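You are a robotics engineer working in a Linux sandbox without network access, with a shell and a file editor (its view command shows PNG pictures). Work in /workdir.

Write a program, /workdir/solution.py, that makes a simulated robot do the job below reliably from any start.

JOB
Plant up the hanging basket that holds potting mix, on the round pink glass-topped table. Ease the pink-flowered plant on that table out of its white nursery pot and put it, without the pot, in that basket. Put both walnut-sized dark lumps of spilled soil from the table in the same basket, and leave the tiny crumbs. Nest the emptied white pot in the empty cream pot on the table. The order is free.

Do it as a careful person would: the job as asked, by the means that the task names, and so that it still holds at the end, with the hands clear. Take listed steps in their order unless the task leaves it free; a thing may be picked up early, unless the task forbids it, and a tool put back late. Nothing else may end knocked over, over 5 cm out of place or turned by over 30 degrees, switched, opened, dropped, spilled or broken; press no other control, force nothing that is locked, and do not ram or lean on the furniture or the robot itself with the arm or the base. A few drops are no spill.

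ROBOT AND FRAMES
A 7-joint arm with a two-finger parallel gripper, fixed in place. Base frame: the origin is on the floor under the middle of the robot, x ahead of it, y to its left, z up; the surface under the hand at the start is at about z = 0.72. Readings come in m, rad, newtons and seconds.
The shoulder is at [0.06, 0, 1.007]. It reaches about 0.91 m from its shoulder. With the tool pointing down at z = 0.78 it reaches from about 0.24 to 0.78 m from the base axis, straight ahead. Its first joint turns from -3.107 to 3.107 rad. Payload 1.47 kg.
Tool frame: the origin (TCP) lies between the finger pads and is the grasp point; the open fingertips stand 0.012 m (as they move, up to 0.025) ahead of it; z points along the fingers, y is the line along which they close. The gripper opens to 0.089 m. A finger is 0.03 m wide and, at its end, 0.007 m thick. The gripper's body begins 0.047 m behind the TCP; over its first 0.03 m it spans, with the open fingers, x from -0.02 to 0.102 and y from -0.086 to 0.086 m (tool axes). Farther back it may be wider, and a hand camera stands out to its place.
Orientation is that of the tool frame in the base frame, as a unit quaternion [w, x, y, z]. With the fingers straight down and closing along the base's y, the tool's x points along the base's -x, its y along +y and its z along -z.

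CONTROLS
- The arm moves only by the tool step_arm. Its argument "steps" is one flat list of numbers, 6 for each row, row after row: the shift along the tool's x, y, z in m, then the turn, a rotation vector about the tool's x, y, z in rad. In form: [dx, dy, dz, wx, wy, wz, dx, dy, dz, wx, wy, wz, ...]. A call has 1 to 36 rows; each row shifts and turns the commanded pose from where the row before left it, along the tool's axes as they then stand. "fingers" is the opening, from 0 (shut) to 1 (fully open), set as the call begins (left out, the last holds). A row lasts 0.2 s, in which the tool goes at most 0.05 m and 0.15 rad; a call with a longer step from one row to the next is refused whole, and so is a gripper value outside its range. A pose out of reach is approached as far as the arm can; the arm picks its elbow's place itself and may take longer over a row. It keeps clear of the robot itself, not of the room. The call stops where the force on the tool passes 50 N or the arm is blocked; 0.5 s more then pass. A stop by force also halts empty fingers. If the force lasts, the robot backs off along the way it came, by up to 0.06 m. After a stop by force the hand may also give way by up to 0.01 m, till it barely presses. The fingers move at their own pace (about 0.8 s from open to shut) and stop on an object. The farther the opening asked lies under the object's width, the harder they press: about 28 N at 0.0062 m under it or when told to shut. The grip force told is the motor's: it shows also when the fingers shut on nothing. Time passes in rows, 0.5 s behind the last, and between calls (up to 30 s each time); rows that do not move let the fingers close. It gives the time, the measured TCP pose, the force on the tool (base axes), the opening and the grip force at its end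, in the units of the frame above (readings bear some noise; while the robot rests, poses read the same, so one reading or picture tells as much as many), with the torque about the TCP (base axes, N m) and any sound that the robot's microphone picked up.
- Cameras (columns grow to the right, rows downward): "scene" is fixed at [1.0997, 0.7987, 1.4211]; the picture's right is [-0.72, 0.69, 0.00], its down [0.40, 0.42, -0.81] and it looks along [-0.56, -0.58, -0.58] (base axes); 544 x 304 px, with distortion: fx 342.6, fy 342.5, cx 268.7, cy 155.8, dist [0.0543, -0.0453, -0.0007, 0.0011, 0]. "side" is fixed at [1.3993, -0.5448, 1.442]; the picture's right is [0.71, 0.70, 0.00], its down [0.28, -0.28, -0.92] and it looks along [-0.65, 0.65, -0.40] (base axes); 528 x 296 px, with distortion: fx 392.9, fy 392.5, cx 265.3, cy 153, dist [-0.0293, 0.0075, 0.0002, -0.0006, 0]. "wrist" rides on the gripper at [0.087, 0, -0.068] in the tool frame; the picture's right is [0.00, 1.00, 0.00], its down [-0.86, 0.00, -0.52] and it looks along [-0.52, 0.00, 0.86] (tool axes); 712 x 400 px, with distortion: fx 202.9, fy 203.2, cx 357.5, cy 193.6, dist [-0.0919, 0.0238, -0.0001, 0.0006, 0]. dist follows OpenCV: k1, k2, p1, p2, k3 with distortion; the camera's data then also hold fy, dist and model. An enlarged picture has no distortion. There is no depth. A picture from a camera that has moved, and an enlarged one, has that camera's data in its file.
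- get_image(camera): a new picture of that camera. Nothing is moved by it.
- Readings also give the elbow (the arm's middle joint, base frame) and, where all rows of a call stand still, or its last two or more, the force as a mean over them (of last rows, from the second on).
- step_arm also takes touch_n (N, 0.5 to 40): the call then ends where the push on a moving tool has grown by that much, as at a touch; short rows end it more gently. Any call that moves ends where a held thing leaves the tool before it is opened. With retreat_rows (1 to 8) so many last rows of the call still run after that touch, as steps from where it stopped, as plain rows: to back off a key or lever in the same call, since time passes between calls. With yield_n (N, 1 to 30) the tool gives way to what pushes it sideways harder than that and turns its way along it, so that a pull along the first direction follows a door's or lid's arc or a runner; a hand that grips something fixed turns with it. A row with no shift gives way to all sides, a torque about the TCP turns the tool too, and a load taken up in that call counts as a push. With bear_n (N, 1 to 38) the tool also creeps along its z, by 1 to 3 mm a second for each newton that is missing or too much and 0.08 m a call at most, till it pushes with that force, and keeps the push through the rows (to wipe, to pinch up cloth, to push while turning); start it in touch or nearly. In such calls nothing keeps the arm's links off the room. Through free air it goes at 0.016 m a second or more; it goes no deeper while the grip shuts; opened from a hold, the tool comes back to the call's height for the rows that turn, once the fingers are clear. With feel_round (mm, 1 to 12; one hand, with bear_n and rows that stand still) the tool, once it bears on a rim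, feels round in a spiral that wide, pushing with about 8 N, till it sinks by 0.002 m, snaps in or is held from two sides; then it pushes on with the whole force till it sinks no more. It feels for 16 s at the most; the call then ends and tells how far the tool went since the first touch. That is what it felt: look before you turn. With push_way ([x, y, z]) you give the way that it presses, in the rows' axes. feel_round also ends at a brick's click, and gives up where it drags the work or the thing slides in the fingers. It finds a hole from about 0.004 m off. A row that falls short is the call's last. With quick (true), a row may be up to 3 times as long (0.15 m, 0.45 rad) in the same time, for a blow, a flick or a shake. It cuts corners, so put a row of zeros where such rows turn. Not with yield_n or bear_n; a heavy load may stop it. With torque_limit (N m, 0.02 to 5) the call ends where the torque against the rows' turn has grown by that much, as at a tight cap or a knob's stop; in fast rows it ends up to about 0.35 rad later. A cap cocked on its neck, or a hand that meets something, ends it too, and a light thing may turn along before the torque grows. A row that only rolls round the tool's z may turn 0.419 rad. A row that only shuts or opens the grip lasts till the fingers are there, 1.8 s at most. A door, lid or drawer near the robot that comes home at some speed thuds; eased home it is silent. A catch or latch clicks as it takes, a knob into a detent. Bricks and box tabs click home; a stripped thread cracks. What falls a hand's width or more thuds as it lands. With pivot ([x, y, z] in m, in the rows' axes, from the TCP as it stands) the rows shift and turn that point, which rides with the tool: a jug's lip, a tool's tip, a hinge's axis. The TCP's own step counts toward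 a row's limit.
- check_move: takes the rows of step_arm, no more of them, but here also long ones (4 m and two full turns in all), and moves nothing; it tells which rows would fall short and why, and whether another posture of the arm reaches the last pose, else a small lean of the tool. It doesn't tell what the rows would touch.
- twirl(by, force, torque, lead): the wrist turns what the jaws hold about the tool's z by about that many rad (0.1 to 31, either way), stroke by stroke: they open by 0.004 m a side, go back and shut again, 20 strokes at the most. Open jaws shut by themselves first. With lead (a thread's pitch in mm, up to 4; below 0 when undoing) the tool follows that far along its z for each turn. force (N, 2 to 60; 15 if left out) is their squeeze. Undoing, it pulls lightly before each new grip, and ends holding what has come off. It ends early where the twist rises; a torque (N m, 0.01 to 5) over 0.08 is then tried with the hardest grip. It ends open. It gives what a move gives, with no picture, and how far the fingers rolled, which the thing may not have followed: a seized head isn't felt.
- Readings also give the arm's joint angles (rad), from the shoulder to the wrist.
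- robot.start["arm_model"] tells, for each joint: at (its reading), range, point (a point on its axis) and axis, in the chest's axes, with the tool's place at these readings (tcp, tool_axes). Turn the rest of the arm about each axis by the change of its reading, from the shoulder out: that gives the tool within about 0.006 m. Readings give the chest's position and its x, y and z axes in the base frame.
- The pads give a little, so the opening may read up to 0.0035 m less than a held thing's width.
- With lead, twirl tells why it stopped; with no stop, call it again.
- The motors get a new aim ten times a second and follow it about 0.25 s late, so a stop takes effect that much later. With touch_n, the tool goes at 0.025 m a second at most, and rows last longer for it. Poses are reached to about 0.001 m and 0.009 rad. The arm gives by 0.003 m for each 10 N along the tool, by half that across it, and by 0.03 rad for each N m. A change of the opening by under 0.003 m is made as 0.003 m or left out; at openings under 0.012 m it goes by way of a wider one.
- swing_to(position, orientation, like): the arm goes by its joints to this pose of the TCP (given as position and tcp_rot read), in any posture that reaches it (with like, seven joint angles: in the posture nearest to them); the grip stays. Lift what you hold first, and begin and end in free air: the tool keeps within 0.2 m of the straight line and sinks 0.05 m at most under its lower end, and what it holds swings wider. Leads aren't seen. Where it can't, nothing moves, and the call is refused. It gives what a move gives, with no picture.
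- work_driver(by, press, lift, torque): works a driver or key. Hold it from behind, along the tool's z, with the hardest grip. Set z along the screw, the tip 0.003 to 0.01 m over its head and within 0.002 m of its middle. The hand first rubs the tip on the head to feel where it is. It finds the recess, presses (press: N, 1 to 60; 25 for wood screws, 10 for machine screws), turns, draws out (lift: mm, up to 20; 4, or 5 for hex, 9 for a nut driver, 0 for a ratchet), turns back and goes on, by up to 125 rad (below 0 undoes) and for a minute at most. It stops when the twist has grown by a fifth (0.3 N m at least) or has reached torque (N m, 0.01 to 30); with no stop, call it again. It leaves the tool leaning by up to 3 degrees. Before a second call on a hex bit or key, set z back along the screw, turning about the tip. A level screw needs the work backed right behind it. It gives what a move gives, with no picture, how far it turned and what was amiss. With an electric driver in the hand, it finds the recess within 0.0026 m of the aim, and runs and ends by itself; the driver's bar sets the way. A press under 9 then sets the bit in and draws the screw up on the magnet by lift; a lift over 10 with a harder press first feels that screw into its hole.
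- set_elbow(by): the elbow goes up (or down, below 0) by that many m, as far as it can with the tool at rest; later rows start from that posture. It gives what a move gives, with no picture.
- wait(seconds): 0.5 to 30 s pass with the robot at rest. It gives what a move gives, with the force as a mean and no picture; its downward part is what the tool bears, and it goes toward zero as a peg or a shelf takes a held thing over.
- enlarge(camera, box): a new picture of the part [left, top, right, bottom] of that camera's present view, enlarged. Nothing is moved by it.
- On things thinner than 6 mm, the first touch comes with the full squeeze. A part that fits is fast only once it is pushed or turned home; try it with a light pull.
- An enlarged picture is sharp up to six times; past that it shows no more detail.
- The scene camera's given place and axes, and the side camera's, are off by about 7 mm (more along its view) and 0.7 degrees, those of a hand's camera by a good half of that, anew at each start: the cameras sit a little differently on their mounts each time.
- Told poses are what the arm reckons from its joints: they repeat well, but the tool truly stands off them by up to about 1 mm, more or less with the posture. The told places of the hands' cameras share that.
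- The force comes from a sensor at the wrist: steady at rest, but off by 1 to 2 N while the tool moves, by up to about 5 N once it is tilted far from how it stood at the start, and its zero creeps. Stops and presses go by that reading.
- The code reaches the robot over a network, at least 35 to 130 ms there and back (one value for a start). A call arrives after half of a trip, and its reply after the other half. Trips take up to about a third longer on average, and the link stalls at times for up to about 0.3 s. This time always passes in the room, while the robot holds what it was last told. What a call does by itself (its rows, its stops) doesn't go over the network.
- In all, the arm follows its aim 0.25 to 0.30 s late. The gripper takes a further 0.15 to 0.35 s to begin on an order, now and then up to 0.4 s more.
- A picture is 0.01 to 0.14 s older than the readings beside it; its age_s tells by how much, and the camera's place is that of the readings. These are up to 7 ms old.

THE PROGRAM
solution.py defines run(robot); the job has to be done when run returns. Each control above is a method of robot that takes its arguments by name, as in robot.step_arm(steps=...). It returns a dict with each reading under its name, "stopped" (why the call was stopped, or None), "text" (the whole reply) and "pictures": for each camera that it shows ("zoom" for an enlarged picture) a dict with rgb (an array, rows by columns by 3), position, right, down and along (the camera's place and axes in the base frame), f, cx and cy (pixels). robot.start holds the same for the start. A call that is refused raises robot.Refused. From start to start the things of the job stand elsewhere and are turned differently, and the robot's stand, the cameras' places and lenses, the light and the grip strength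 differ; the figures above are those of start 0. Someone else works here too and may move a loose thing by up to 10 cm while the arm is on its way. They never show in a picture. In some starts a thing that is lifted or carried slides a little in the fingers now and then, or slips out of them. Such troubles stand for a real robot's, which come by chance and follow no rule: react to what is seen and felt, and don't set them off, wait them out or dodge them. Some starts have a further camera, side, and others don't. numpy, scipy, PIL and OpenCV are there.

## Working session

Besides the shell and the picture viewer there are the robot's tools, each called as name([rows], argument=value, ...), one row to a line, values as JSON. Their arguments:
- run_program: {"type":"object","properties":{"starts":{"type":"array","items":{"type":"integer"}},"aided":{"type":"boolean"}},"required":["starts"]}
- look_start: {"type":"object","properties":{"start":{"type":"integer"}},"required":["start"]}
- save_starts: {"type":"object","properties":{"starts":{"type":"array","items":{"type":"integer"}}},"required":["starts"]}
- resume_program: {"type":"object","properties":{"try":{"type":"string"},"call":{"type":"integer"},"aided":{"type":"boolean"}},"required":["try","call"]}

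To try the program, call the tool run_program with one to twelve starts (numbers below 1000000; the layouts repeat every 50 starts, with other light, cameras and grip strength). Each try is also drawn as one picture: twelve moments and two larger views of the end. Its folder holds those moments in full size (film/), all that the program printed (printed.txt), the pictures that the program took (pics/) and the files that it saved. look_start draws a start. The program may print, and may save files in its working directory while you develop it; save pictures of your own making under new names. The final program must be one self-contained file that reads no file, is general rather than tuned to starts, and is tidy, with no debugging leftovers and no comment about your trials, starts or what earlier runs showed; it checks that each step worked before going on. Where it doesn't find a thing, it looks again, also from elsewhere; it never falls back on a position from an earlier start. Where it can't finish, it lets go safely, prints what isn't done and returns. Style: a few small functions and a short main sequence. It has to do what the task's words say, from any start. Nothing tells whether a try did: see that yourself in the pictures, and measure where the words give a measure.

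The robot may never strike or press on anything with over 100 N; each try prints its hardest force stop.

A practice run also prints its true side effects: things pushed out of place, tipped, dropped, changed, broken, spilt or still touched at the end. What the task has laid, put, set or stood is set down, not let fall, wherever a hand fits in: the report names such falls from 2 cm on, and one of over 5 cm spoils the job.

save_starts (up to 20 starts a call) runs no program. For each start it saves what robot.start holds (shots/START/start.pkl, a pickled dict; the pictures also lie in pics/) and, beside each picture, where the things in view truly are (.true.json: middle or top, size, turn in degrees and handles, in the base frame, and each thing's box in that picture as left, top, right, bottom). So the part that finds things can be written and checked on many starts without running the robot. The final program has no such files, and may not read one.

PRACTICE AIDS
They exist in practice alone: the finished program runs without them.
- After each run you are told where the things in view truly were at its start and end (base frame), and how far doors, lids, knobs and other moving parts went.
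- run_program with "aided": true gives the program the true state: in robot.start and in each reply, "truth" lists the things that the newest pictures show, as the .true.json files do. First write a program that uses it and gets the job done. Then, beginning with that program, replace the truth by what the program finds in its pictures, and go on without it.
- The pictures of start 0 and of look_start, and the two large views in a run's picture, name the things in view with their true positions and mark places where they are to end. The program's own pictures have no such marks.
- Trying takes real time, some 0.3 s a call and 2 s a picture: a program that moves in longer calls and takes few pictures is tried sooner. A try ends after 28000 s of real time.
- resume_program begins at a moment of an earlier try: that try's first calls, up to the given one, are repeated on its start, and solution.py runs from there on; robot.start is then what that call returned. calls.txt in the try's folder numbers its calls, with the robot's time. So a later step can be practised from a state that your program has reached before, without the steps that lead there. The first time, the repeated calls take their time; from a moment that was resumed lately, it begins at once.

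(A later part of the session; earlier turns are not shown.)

```bash
cd /workdir && cat src/b_view.py
```

```text
# ---------------------------------------------------------------- pictures

def solid(*circles):
    """Points on circles (radius, height) about a thing's axis; their hull is its shape."""
    return np.array([radius * heading(angle) + height * UP
                     for radius, height in circles for angle in range(0, 360, 12)])


POT = solid((POT_FOOT, 0), (POT_RIM, POT_HEIGHT))
BALL = solid((BALL_FOOT + 0.002, 0.001), (BALL_TOP, BALL_HEIGHT - 0.002))
LEAVES = solid((0.11, 0.135), (0.115, 0.18), (0.07, 0.235))
CLOD = solid((0.012, -0.012), (0.018, -0.005), (0.018, 0.005), (0.012, 0.012))
JAR = solid((0.045, 0), (0.045, 0.15))
BASKET = solid((0.11, 0), (0.165, 0.08), (BASKET_RIM, BASKET_HEIGHT))
BALL_SIDE = np.array([[np.interp(height, (0, BALL_HEIGHT), (BALL_FOOT, BALL_TOP)) * heading(angle) + height * UP
                       for angle in range(142, 219, 2)] for height in np.arange(0.016, 0.056, 0.001)])
# The blossoms on the plant's trailing branch, with the branch towards -x.
BLOSSOMS = np.array([(-0.098, 0.038, 0.048), (-0.086, -0.022, 0.072), (-0.106, 0.026, 0.116), (-0.074, -0.05, 0.144)])


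def placed(shape, foot, axes=np.eye(3)):
    return foot + shape @ axes.T


def ramp(values, middle, softness):
    return np.clip((values - middle) / softness, -1, 1)


def hand_parts(width):
    """Corner points, in the tool frame, of the parts of the hand that its camera sees."""
    y, tip = width / 2, 0.027 - 0.012 * (width / OPEN) ** 2
    boxes = [((y - 0.003, y + 0.013), (-0.03, tip)), ((y - 0.008, y + 0.034), (-0.07, tip - 0.038)),
             ((0, 0.08), (-0.08, -0.042))]
    return [np.array([(x, side * y, z) for x in (-0.02, 0.019) for y in ys for z in zs])
            for ys, zs in boxes for side in (1, -1)]


class View:
    """A picture with its camera. Its colours are kept as brightness, redness and yellowness."""

    def __init__(self, picture, hand=np.eye(3), mounting=np.zeros(3)):
        self.hand = hand
        self.origin = picture["position"] + hand @ mounting
        self.axes = np.array([picture["right"], picture["down"], picture["along"]])
        self.focal = np.array([picture["f"], picture.get("fy", picture["f"])])
        self.centre = np.array([picture["cx"], picture["cy"]])
        self.distortion = np.array(picture.get("dist", np.zeros(5)))
        self.size = picture["rgb"].shape[:2]
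        r, g, b = np.log(cv2.GaussianBlur(picture["rgb"].astype(np.float32), (0, 0), 1.2) + 8).transpose(2, 0, 1)
        self.colours = np.array([(r + g + b) / 3, r - g, g - b])
        self.pink = (r - g > 0.35) & (g - b < -0.08)

    def pixels(self, points):
        local = (points - self.origin) @ self.axes.T
        xy = local[..., :2] / np.maximum(local[..., 2:], 0.002)
        r2 = np.minimum((xy ** 2).sum(axis=-1, keepdims=True), ((self.centre / self.focal) ** 2).sum())
        k1, k2 = self.distortion[:2]
        return np.clip(self.centre + self.focal * xy * (1 + k1 * r2 + k2 * r2 ** 2), -9000, 9000)

    def sample(self, image, points):
        return cv2.remap(image.astype(np.float32), self.pixels(points).astype(np.float32), None, cv2.INTER_LINEAR)

    def outline(self, points):
        """The window of the picture that the hull of the points lies in, and its mask there."""
        hull = cv2.convexHull(np.round(16 * self.pixels(points)).astype(np.int32))[:, 0]
        low = np.clip(hull.min(axis=0) // 16, 0, np.array(self.size[::-1]) - 1)
        high = np.clip(hull.max(axis=0) // 16 + 2, low + 1, self.size[::-1])
        mask = cv2.fillConvexPoly(np.zeros((high - low)[::-1], np.uint8), hull - 16 * low, 1, shift=4)
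        return (slice(low[1], high[1]), slice(low[0], high[0])), mask.astype(bool)

    def region(self, hulls):
        covered = np.zeros(self.size, bool)
        for window, mask in map(self.outline, hulls):
            covered[window] |= mask
        return covered

    def classify(self, table, hand):
        """Maps of how much each pixel speaks for (1) or against (-1) pots, soil, leaves and basket."""
        camera = np.array([[self.focal[0], 0, self.centre[0]], [0, self.focal[1], self.centre[1]], [0, 0, 1]])
        grid = np.indices(self.size)[::-1].reshape(2, -1).T.astype(float)
        xy = cv2.undistortPoints(grid[:, None], camera, self.distortion)[:, 0]
        rays = (np.c_[xy, np.ones(len(xy))] @ self.axes).reshape(*self.size, 3)
        ground = self.origin + rays * (TABLE - self.origin[2]) / np.minimum(rays[..., 2:], -1e-3)
        reach = np.linalg.norm(ground - table, axis=2)
        free = ~self.region(hand)
        bright, red, yellow = self.colours
        grey = free & (reach < GLASS) & (np.abs(red - 0.06) < 0.15) & (np.abs(yellow) < 0.1)
        grey = grey if grey.sum() > 200 else free
        grey = grey & (yellow < np.percentile(yellow[grey], 10) + 0.04)
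        glass = grey & (np.abs(bright - np.percentile(bright[grey], 35)) < 0.25)
        bright, red, yellow = self.colours - np.median(self.colours[:, glass], axis=1)[:, None, None]
        green = (red < -0.12) & (yellow > 0.12)
        flowers = self.pink & (np.abs(reach - TABLE_RIM) > 0.03)
        plain = free & (cv2.dilate((green | flowers).astype(np.uint8), np.ones((3, 3))) == 0)
        pale = np.maximum(ramp(bright, 0.5, 0.2), np.minimum(ramp(bright, 0.1, 0.1), ramp(yellow, 0.1, 0.03)))
        floor = (reach > TABLE_RIM) & (yellow < 0.08) & (pale > 0)
        dull = (cv2.morphologyEx(bright, cv2.MORPH_OPEN, np.ones((9, 9))) < 0.55)
        self.maps = {
            "pot": np.where(self.pink, -1, pale) * (plain & ~floor),
            "clod": np.where(dull, ramp(yellow, 0.04, 0.025), -1) * (plain & (reach < TABLE_RIM + 0.02)),
            "ball": np.where(dull, np.minimum(ramp(yellow, 0.06, 0.03), ramp(red, 0, 0.03)), -1) * (plain & (bright > -0.5)),
            "leaves": np.where(green | flowers & (reach < GLASS), 1, -0.4 * ~self.pink) * free,
            "blossoms": cv2.GaussianBlur(np.float32(flowers & (reach < GLASS)), (0, 0), 3),
            "basket": np.where(bright < -0.3, 0, np.minimum(ramp(yellow, 0.1, 0.05), ramp(red, 0.06, 0.04))) * plain}
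        return self


class Evidence:
    """What some views say about one kind of thing, with other known things blanked out."""

    def __init__(self, views, kind, others=()):
        self.layers = [(view, view.maps[kind] * ~view.region(others)) for view in views]

    def votes(self, points):
        """The votes inside the outline of the points, and how many pixels that outline holds."""
        total, area = 0.0, 1
        for view, image in self.layers:
            window, mask = view.outline(points)
            total, area = total + image[window][mask].sum(), area + mask.sum()
        return total, area

    def score(self, points):
        return self.votes(points)[0]

    def share(self, points):
        return np.divide(*self.votes(points))


def climb(score, guesses, steps):
    """From the best of the guesses, step uphill with ever shorter steps."""
    best = np.array(max(guesses, key=score), float)
    value, steps = score(best), np.diag(steps)
    moves = [a + b for a in (*steps, *-steps) for b in (0 * a, *steps, *-steps) if a @ b == 0]
    for scale in 0.5 ** np.arange(5):
        for _ in range(20):
            top, move = max(((score(best + scale * move), move) for move in moves), key=lambda pair: pair[0])
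            if top <= value:
                break
            value, best = top, best + scale * move
    return best


def places_around(middle, radius, step):
    span = np.arange(-int(radius / step), int(radius / step) + 1) * step
    return [(middle[0] + x, middle[1] + y) for x in span for y in span if np.hypot(x, y) <= radius]


def flat_grid(middle, radius, step, z):
    span = np.arange(-radius, radius, step)
    x, y = np.meshgrid(middle[0] + span, middle[1] + span)
    return np.dstack([x, y, np.full_like(x, z)])


def ring_mean(image, inner, outer, step):
    """At each cell of a flat grid, the mean of the image over a ring round it."""
    span = np.arange(-int(outer / step), int(outer / step) + 1) * step
    distance = np.hypot(*np.meshgrid(span, span))
    ring = (inner <= distance) & (distance < outer)
    return cv2.filter2D(image, -1, ring / ring.sum())


def find_table(views):
    """The middle of the pink ring, and the share of the ring that was seen."""
    grid = flat_grid((0, 0), 1.2, 0.004, TABLE)
    pink = sum(view.sample(view.pink, grid) for view in views) / len(views)
    fit = sum(sign * ring_mean(pink, TABLE_RIM + a, TABLE_RIM + b, 0.004)
              for sign, a, b in ((1, -0.012, 0.012), (-0.5, -0.04, -0.02), (-0.5, 0.02, 0.04)))
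    return grid[np.unravel_index(fit.argmax(), fit.shape)], fit.max()


def find_upright(evidence, shape, middle, radius, z=TABLE):
    """The foot of the best fitting upright thing near the middle, and how well it fills its outline."""
    def points(place):
        return placed(shape, at_height(place, z))

    place = climb(lambda place: evidence.score(points(place)), places_around(middle, radius, 0.02), (0.008, 0.008))
    return at_height(place, z), evidence.share(points(place))


def find_clods(evidence, table):
    """The places of walnut-sized brown patches with bare glass round them, the clearest first."""
    grid = flat_grid(table, TABLE_RIM + 0.04, 0.002, TABLE + 0.015)
    layers = [view.sample(image, grid) for view, image in evidence.layers]
    say = np.maximum(sum(np.abs(layer) for layer in layers), 1)
    brown = sum(layers) / say
    inside = ring_mean(brown, 0, 0.015, 0.002)
    around = ring_mean(brown, 0.03, 0.04, 0.002)
    fit = np.where((inside > 0.45) & (around < -0.15), inside - around, 0)
    fit[np.linalg.norm(grid[..., :2] - table[:2], axis=2) > TABLE_RIM] = 0
    clods = []
    while fit.max() > 1.25:
        peak = grid[np.unravel_index(fit.argmax(), fit.shape)]
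        distance = np.linalg.norm(grid - peak, axis=2)
        clods.append(grid[(distance < 0.027) & (brown > 0)].mean(axis=0))
        fit[distance < 0.032] = 0
    return clods


def clod_outline(view, clod):
    """A lump's narrow and long widths and the azimuth of its length, from an enlarged view from above."""
    grid = flat_grid(clod, 0.05, 0.0007, clod[2])
    distance, yellow = np.linalg.norm(grid - clod, axis=2), cv2.blur(view.sample(view.colours[2], grid), (2, 2))
    edge = 0.25 * np.median(yellow[distance < 0.012]) + 0.75 * np.percentile(yellow[np.abs(distance - 0.04) < 0.005], 65)
    brown = cv2.morphologyEx(((yellow > edge) & (distance < 0.035)).astype(np.uint8), cv2.MORPH_OPEN, np.ones((4, 4)))
    patches = cv2.findContours(brown, cv2.RETR_EXTERNAL, cv2.CHAIN_APPROX_NONE)[0]
    patch = max(patches, key=cv2.contourArea, default=None)
    if patch is None or min(cv2.minAreaRect(patch)[1]) < 30:
        raise Setback("the lump is no longer there")
    points = grid[cv2.fillConvexPoly(0 * brown, cv2.convexHull(patch), 1) > 0]
    slant = (view.origin - clod)[:2] / (view.origin - clod)[2]
    spreads, ways = np.linalg.eigh(np.cov(points[:, :2].T) - 0.007 ** 2 * np.outer(slant, slant))
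    return 4 * np.sqrt(np.abs(spreads)), azimuth_of(ways[:, 1])


def find_lying(evidence, shape, tilt, middle, radius, azimuths=range(0, 360, 30)):
    """Foot and axes of the best fitting thing that lies tipped on the edge of its foot."""
    edge, height = np.hypot(*shape[0, :2]), shape[-1, 2]

    def pose(x, y, azimuth):
        axes = leaning(azimuth, tilt)
        return at_height((x, y) - height / 2 * axes[:2, 2], TABLE + edge * np.sin(np.radians(tilt))), axes

    def score(values):
        return evidence.score(placed(shape, *pose(*values)))

    places = places_around(middle, radius, 0.025)
    fits = [climb(score, [(*place, azimuth) for place in places], (0.008, 0.008, 8)) for azimuth in azimuths]
    foot, axes = pose(*max(fits, key=score))
    return foot, axes, evidence.share(placed(shape, foot, axes))


def find_branch(views, foot, axes):
    """The angle of the trailing branch round the lying plant, from the top towards its left."""
    angles = np.arange(-130, 131)
    points = np.array([placed(BLOSSOMS, foot, axes @ turn(UP, -angle)) for angle in angles])
    pink = np.array([view.sample(view.maps["blossoms"], points) for view in views])
    return angles[(pink.min(axis=0) + pink.mean(axis=0)).sum(axis=1).argmax()]
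```

```bash
cd /workdir && sed -n 1,360p src/c_task.py
```

```text
# ---------------------------------------------------------------- what is where

class Job:
    """The arm, and where the things were last seen. A thing's place is the middle of its foot."""

    def __init__(self, robot):
        self.robot, self.arm = robot, Arm(robot)
        self.table, _ = find_table([View(picture) for picture in robot.start["pictures"].values()])
        self.basket = self.ahead = self.lane = self.plant = self.branch = self.jar = self.cream_home = self.fallen = None
        self.pots, self.clods, self.gathered, self.planted = {}, [], 0, False
        self.mounting, self.hold = np.zeros(3), None

    def spot(self, distance, angle):
        """A place on the table, by its distance from the middle and its angle from the basket."""
        return self.table + distance * heading(self.ahead + angle)

    def hulls(self, *but):
        things = {"basket": [placed(1.03 * BASKET, self.basket)]}
        things.update({name: [placed(1.12 * POT, foot - 0.01 * UP)] for name, foot in self.pots.items()})
        if self.plant:
            things["plant"] = [placed(1.1 * BALL, *self.plant)]
        if self.jar is not None:
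            things["jar"] = [placed(1.1 * JAR, self.jar)]
        return [hull for name, hulls in things.items() if name not in but for hull in hulls]

    def obstacles(self, *but):
        rings = [(self.basket, *ring) for ring in ((0.165, 0.192, 0.13, 0.157), (0.14, 0.175, 0.09, 0.13), (0, 0.15, 0, 0.06))]
        rings += [(foot, 0, *ring) for name, foot in self.pots.items() if name not in but
                  for ring in ((0.046, 0, 0.07), (POT_RIM, 0.07, POT_HEIGHT + foot[2] - TABLE))]
        rings += [(clod, 0, 0.022, 0, 0.03) for clod in self.clods]
        if self.jar is not None:
            rings += [(self.jar, 0, 0.052, 0, 0.17), (self.jar, 0, 0.1, 0.165, 0.175)]
        if "plant" in but:
            return rings
        foot, axes = self.plant
        if axes[2, 2] < 0.8:
            return rings + [(foot + 0.17 * axes[:, 2], 0, 0.11, 0, 0.22), (foot + 0.055 * axes[:, 2], 0, 0.055, 0, 0.1)]
        return rings + [(foot, 0, radius, low + foot[2] - TABLE, high + foot[2] - TABLE)
                        for radius, low, high in ((0.085, 0.122, 0.25), (0.105, 0.135, 0.215), (0.125, 0.145, 0.18))]

    def view(self):
        self.arm.rest()
        picture = self.robot.get_image(camera="wrist")["pictures"]["wrist"]
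        hand = [placed(part, self.arm.p, self.arm.R) for part in hand_parts(self.arm.width)]
        return View(picture, self.arm.R, self.mounting).classify(self.table, hand)

    def close_view(self, view, place):
        column, row = np.clip(view.pixels(place), 36, np.array(view.size[::-1]) - 37).astype(int).tolist()
        reply = self.robot.enlarge(camera="wrist", box=[column - 36, row - 36, column + 36, row + 36])
        return View(reply["pictures"]["zoom"], self.arm.R, self.mounting)

    def sides(self, target):
        first = np.copysign(80, self.arm.joints[6])
        return azimuth_of(target) + np.array([first, -first, 180, 125, -125])

    def look(self, see, target, back, azimuths, count=2):
        """View the target from one side after another; tells whether `see` found what it looks for."""
        views = []
        for azimuth in azimuths:
            self.arm.travel(above(target - back * heading(azimuth)), tool(azimuth), OPEN)
            views.append(self.view())
            if len(views) >= count and see(views[-count:]):
                return True
        return False

    def find(self, see, target, back=0.04, azimuths=None):
        if not self.look(see, target, back, self.sides(target) if azimuths is None else azimuths):
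            raise Setback("it is not to be seen from any side")

    def see_table(self, views):
        self.table, ring = find_table(views)
        self.pots, self.plant, self.jar = {}, None, None
        if ring < 0.1 or not self.see_basket(views):
            return False
        self.ahead = azimuth_of(self.basket - self.table)
        if not (self.see_potted(views) and self.see_pot(views, "cream", self.table, GLASS)):
            return False
        jar, share = find_upright(Evidence(views, "pot", self.hulls()), JAR, self.table, GLASS)
        self.jar = jar if share > 0.1 else None
        return True

    def see_mounting(self, views):
        """Find the camera's offset on the hand that makes all the views agree on the cream pot's place."""
        feet, shares = zip(*(find_upright(Evidence([view], "pot", self.hulls("cream")), POT, self.pots["cream"], 0.12)
                             for view in views))
        equations = np.vstack([np.c_[np.eye(2), -view.hand[:2, :2]] for view in views])
        solution, misfit = np.linalg.lstsq(equations, np.array(feet)[:, :2].ravel(), rcond=None)[:2]
        if min(shares) < 0.25 or misfit[0] > 0.007 ** 2:
            return False
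        self.mounting[:2] += solution[2:]
        return True

    def see_basket(self, views):
        foot, share = find_upright(Evidence(views, "basket"), BASKET, self.table, 0.26)
        if share < 0.12 or apart(foot, self.table) > GLASS:
            return False
        self.basket, self.lane = foot, azimuth_of(foot) + 28
        return True

    def see_potted(self, views):
        foot, share = find_upright(Evidence(views, "leaves", self.hulls("white", "plant")), LEAVES, self.table, GLASS)
        if share < 0.25:
            return False
        if not self.see_pot(views, "white", foot, 0.03, 0.025):
            self.pots["white"] = foot
        self.plant = (self.pots["white"], np.eye(3))
        return True

    def see_pot(self, views, name, near, radius, least=0.25):
        others = self.hulls(name, *(["plant"] if self.plant and apart(self.plant[0], near) < 0.04 else []))
        shape = np.r_[POT, POT - (near[2] - TABLE) * UP]
        foot, share = find_upright(Evidence(views, "pot", others), shape, near, radius, near[2])
        if share > least:
            self.pots[name] = foot
        return share > least

    def see_clods(self, views):
        self.see_basket(views)
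        if not self.planted:
            self.see_potted(views)
            self.see_pot(views, "cream", self.pots["cream"], 0.12)
        self.clods = find_clods(Evidence(views, "clod", self.hulls()), self.table)
        return bool(self.clods)

    def see_ball(self, views):
        foot, axes, share = find_lying(Evidence(views, "ball", self.hulls("plant")), BALL, LYING, self.table, GLASS)
        leafy = Evidence(views, "leaves").share(placed(LEAVES, foot, axes))
        if share < 0.25 or leafy < 0.15 or apart(foot, self.table) > TABLE_RIM + 0.03:
            return False
        self.plant = (foot, axes)
        self.branch = find_branch(views, foot, axes)
        return True

    def see_pots(self, views):
        """Find both empty pots; the white one may have fallen over."""
        self.see_basket(views)
        if not self.see_pot(views, "cream", self.pots["cream"], 0.12):
            return False
        evidence, near = Evidence(views, "pot", self.hulls("white")), self.pots["white"]
        foot, share = find_upright(evidence, POT, near, 0.2)
        *fallen, lying_share = find_lying(evidence, POT, POT_LYING, near, 0.2, range(0, 360, 45))
        self.fallen = fallen if evidence.score(placed(POT, *fallen)) > evidence.score(placed(POT, foot)) else None
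        if (lying_share if self.fallen else share) < 0.25:
            return False
        self.pots["white"] = foot
        return True

    def see_planted(self, views):
        foot, share = find_upright(Evidence(views, "leaves"), LEAVES, self.basket, 0.25, TABLE + 0.06)
        self.planted = share > 0.2 and apart(foot, self.basket) < BASKET_RIM + 0.06
        if self.planted:
            self.plant = (foot, np.eye(3))
        return self.planted


def stand_clear(job):
    """Set down whatever is held, let go of it, and draw the hand back."""
    arm = job.arm
    if arm.holds():
        with suppress(Setback):
            arm.lower(TABLE + 0.025, 2.5)
        arm.grip(arm.width + 0.015)
    if arm.p[2] < TRAVEL - 0.05:
        with suppress(Setback):
            arm.go(arm.p - 0.14 * arm.R[:, 2], step=0.012)


def survey(job):
    job.find(job.see_table, job.table, 0.15)
    job.look(job.see_mounting, job.pots["cream"], 0.04, job.sides(job.pots["cream"]), 3)
    job.find(job.see_table, job.table, 0.15)
    return True


# ---------------------------------------------------------------- the lumps of soil

def measure_clod(job, clod):
    """A lump's place, the narrow and long widths of its firm core, and the azimuth of its flat flanks."""
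    def merit(camera):
        sight = np.linspace(clod, camera, 12)[1:]
        return min(least_gap(sight, 0, job.obstacles()), 0.04) - 0.1 * apart(camera, clod)

    camera = max((at_height(place, TRAVEL + 0.07) for place in places_around(clod, 0.15, 0.03)), key=merit)
    azimuth = next(side for side in job.sides(clod) if (clod - camera) @ heading(side) > -0.035)
    job.arm.travel(above(camera + 0.087 * heading(azimuth)), tool(azimuth), OPEN)
    view = job.view()
    evidence = Evidence([view], "clod", job.hulls())
    seen = [c for c in find_clods(evidence, job.table) if apart(c, clod) < 0.02]
    if not seen and evidence.share(placed(CLOD, clod)) < 0:
        raise Setback("no lump is to be seen there from above")
    clod = (clod + seen[0]) / 2 if seen else clod
    (narrow, long), length = clod_outline(job.close_view(view, clod), clod)
    flanks = length + np.interp(long, (0.0465, 0.0495), (2, 20))
    return clod, (np.interp(narrow, *NARROW_CORE), np.interp(long, *LONG_CORE)), flanks


def grasp_clod(job, clod):
    """Take a lump across its narrow way if the hand has room for that, or else across its length."""
    arm = job.arm
    clod, widths, flanks = measure_clod(job, clod)

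    def way(quarter, askew, pitch, straight):
        reach = 0.024 * np.cos(np.radians(pitch)) + 0.013 * np.sin(np.radians(abs(pitch)))
        place, azimuth = at_height(clod, TABLE + 0.003 + reach), flanks + 90 * quarter + askew
        poses = [drawn_back(place, tool(azimuth, pitch), distance, straight) for distance in (0.2, 0.11, 0.06, 0.03, 0)]
        poses.insert(0, (above(poses[0][0]), tool(azimuth)))
        return 18 * (quarter % 2) + askew ** 2 / 50 + abs(pitch) / 6 - 5 * straight, poses

    ways = [way(*choice) for choice in product(range(4), (-18, -9, 0, 9, 18), range(-56, 49, 8), (0.03, 0.11, 0.2))]
    poses = best_way(arm, ways, 0.06, job.obstacles(), 0.01)
    place, R = poses[-1]
    arm.travel(*poses[0], 0.062)
    if arm.follow(poses[1:4], touch_n=6):
        failure = "something is in the hand's way"
    elif Evidence([job.view()], "clod", job.hulls()).share(placed(CLOD, clod)) < -0.2:
        failure = "the lump is no longer there"
    elif arm.follow(poses[4:], step=0.005, touch_n=3) and arm.p[2] > place[2] + 0.005:
        failure = "something is under the fingers"
    elif close_on_clod(arm, widths[int(abs(R[:, 1] @ heading(flanks)) > 0.7)]):
        return
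    else:
        failure = "missed the lump"
    arm.grip(0.055)
    arm.follow([pose for pose in poses[::-1] if pose[0][2] > arm.p[2] + 0.005])
    raise Setback(failure)


def close_on_clod(arm, width):
    """Close in one go: jaws that stop just short of their aim jolt a lump apart, and a deep aim crushes it."""
    arm.grip(width + 0.008)
    opening = width - 0.0035
    while opening > 0.015:
        arm.grip(opening)
        if arm.width > opening + 0.001 and arm.squeeze > 3.5:
            return True
        opening -= 0.0032 if arm.squeeze > 0.9 else 0.0045
    return False


def exposure(job, poses):
    """How long, and how near the table's edge, a carried thing hangs high over the glass."""
    return sum(max(np.linalg.norm(b - a), 0.3 * np.linalg.norm(rotation_vector(Ra.T @ Rb)))
               * np.clip((a[2] + b[2]) / 2 - 0.78, 0, 0.1) * apart((a + b) / 2, job.table) ** 2
               for (a, Ra), (b, Rb) in zip(poses, poses[1:]))


def carry_clod(job, angle):
    """Carry the lump low to the table's middle, in one sweep over the basket's rim, and down onto the mix."""
    arm, place = job.arm, job.basket + 0.092 * heading(job.lane + angle)
    start, R, azimuth = arm.p + 0.006 * UP, arm.R, azimuth_of(-arm.R[:, 0])

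    def way_over(straight, stops, gate, z, by, turned_at):
        back = start - straight * R[:, 2]
        places = [start, back, at_height(back, max(back[2], TABLE + 0.06))]
        places += [job.spot(*stop) + 0.075 * UP for stop in stops]
        places += [at_height((places[-1] + job.spot(*gate)) / 2, z), at_height(job.spot(*gate), z)]
        turned_at = max(len(places) - turned_at, 3)
        poses = [(p, R if k < turned_at else tool(azimuth + by)) for k, p in enumerate(places)]
        return 9000 * exposure(job, poses) + 20 * z + abs(by) / 60, poses

    def way_in(azimuth, lean):
        R = turn(heading(azimuth_of(place) - 90), lean) @ tool(azimuth)
        poses = [over[-1]] + [(at_height(place, z), R) for z in (0.92, 0.88, 0.825)]
        return lean / 10 + np.linalg.norm(rotation_vector(over[-1][1].T @ R)) / 2, poses

    choices = product((0.024, 0.11, 0.2), LOW_WAYS, GATES, (0.925, 1.01), range(-90, 91, 45), (1, 3, 4))
    over = best_way(arm, [way_over(*choice) for choice in choices], 0.04, job.obstacles(), 0.009, True)
    choices = product(range(0, 360, 15), range(0, 33, 8))
    down = best_way(arm, [way_in(*choice) for choice in choices], 0.055, job.obstacles(), 0.008, True)
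    arm.follow(over[:-2], step=0.02)
    arm.follow(over[-2:] + down[1:-1], step=0.048, sweep=0.145)
    if not arm.holds():
        raise Slip("the fingers are empty")
    for _ in range(2):
        arm.lower(0.8, 1.2)
        arm.rest(1)
    arm.grip(arm.width + 0.01)
    arm.go(*down[1])


def gather_clod(job):
    sides = job.sides(job.table)
    if not job.look(job.see_clods, job.table, 0.15, sides if job.gathered < 2 else sides[:2]):
        return job.gathered >= 2
    clearest = job.clods[:max(1, 2 - job.gathered)]
    grasp_clod(job, job.clods.pop(np.argmax([apart(clod, job.pots["white"]) for clod in clearest])))
    try:
        carry_clod(job, 170 if job.planted else 98 + 36 * (job.gathered % 2))
    except Slip:
        if apart(job.arm.p, job.basket) > 0.16:
            raise
    job.gathered += 1
    return False


# ---------------------------------------------------------------- unpotting

def side_grasp(forward, up, dip, roll, azimuth=0):
    """A grasp from the side, as the place and frame of the tool in the thing's own axes."""
    return forward * heading(azimuth) + up * UP, tool(azimuth, 90 - dip, roll)


def held(place, axes, grasp, point=(0, 0)):
    """The tool pose that brings a point (forward, up) of a held thing with these axes to a place."""
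    offset, frame = grasp
    return place + axes @ (offset - [point[0], 0, point[1]]), axes @ frame


def slew_to_reach(arm, pose_at, most):
    """By how much the hand's heading has to be turned to the right for a pose to be in easy reach."""
    return next((slew for slew in range(0, most, 5) if arm.kinematics.at_ease(*pose_at(slew))), most)


def grasp_potted(job):
    """Come in under the leaves, rolled so that the camera passes them, and take the pot's sides."""
    arm = job.arm
    slew = slew_to_reach(arm, lambda by: held(job.pots["white"], np.eye(3),
                                              side_grasp(-0.15, 0.068, 17, 230, job.ahead + 74.6 - by)), 25)
    azimuth = job.ahead + 74.6 - slew

    def pose(back, rise, dip, roll=0):
        return job.pots["white"] - back * heading(azimuth) + (0.038 + rise) * UP, tool(azimuth, 90 - dip, 180 + roll)

    def see_again(within):
        before = job.pots["white"]
        if not job.see_pot([job.view()], "white", before, 0.02, 0.2) or apart(before, job.pots["white"]) > within:
            arm.follow([pose(0.15, 0.03, 17, 50), pose(0.19, 0.12, 35, 25)], step=0.02)
            raise Setback("the plant is no longer there")

    arm.travel(*pose(0.19, 0.29, 90), 0)
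    arm.follow([pose(0.19, 0.12, 35, 25), pose(0.15, 0.03, 17, 50)])
    see_again(0.03)
    arm.follow([pose(0.15, 0.03, 17, 50), pose(0.075, 0.005, 17, 50), pose(0.075, 0, 12)], step=0.02, sweep=0.08)
    see_again(0.012)
    arm.grip(OPEN)
    arm.go(*pose(0.03, 0, 12), step=0.004)
    lift_pot(arm, *pose(-0.01, 0, 12))
    return POUR_SIDE - slew


def lift_pot(arm, place, R):
    """Creep forward till the pot sits deep between the fingers, take it, and lift it off the table."""
    arm.go(place, R, step=0.0012)
    arm.grip(0.078)
    if not arm.holds():
        raise Setback("missed the pot")
    arm.go(arm.p + 0.02 * UP, step=0.01)


def carry_pot(arm, place, R):
    """A pot that slid in the fingers meets the table early; it is pressed upright and taken anew."""
    forward = unit(at_height(R[:, 2], 0))
    for _ in range(3):
        arm.go(place, R, step=0.02, sweep=0.08)
        if not arm.lower(place[2] - 0.011, 3):
            return
        arm.go(arm.p - 0.036 * forward - 0.012 * UP, step=0.0015, bear_n=10, push_way=(-R[2]).tolist())
        arm.grip(OPEN)
```

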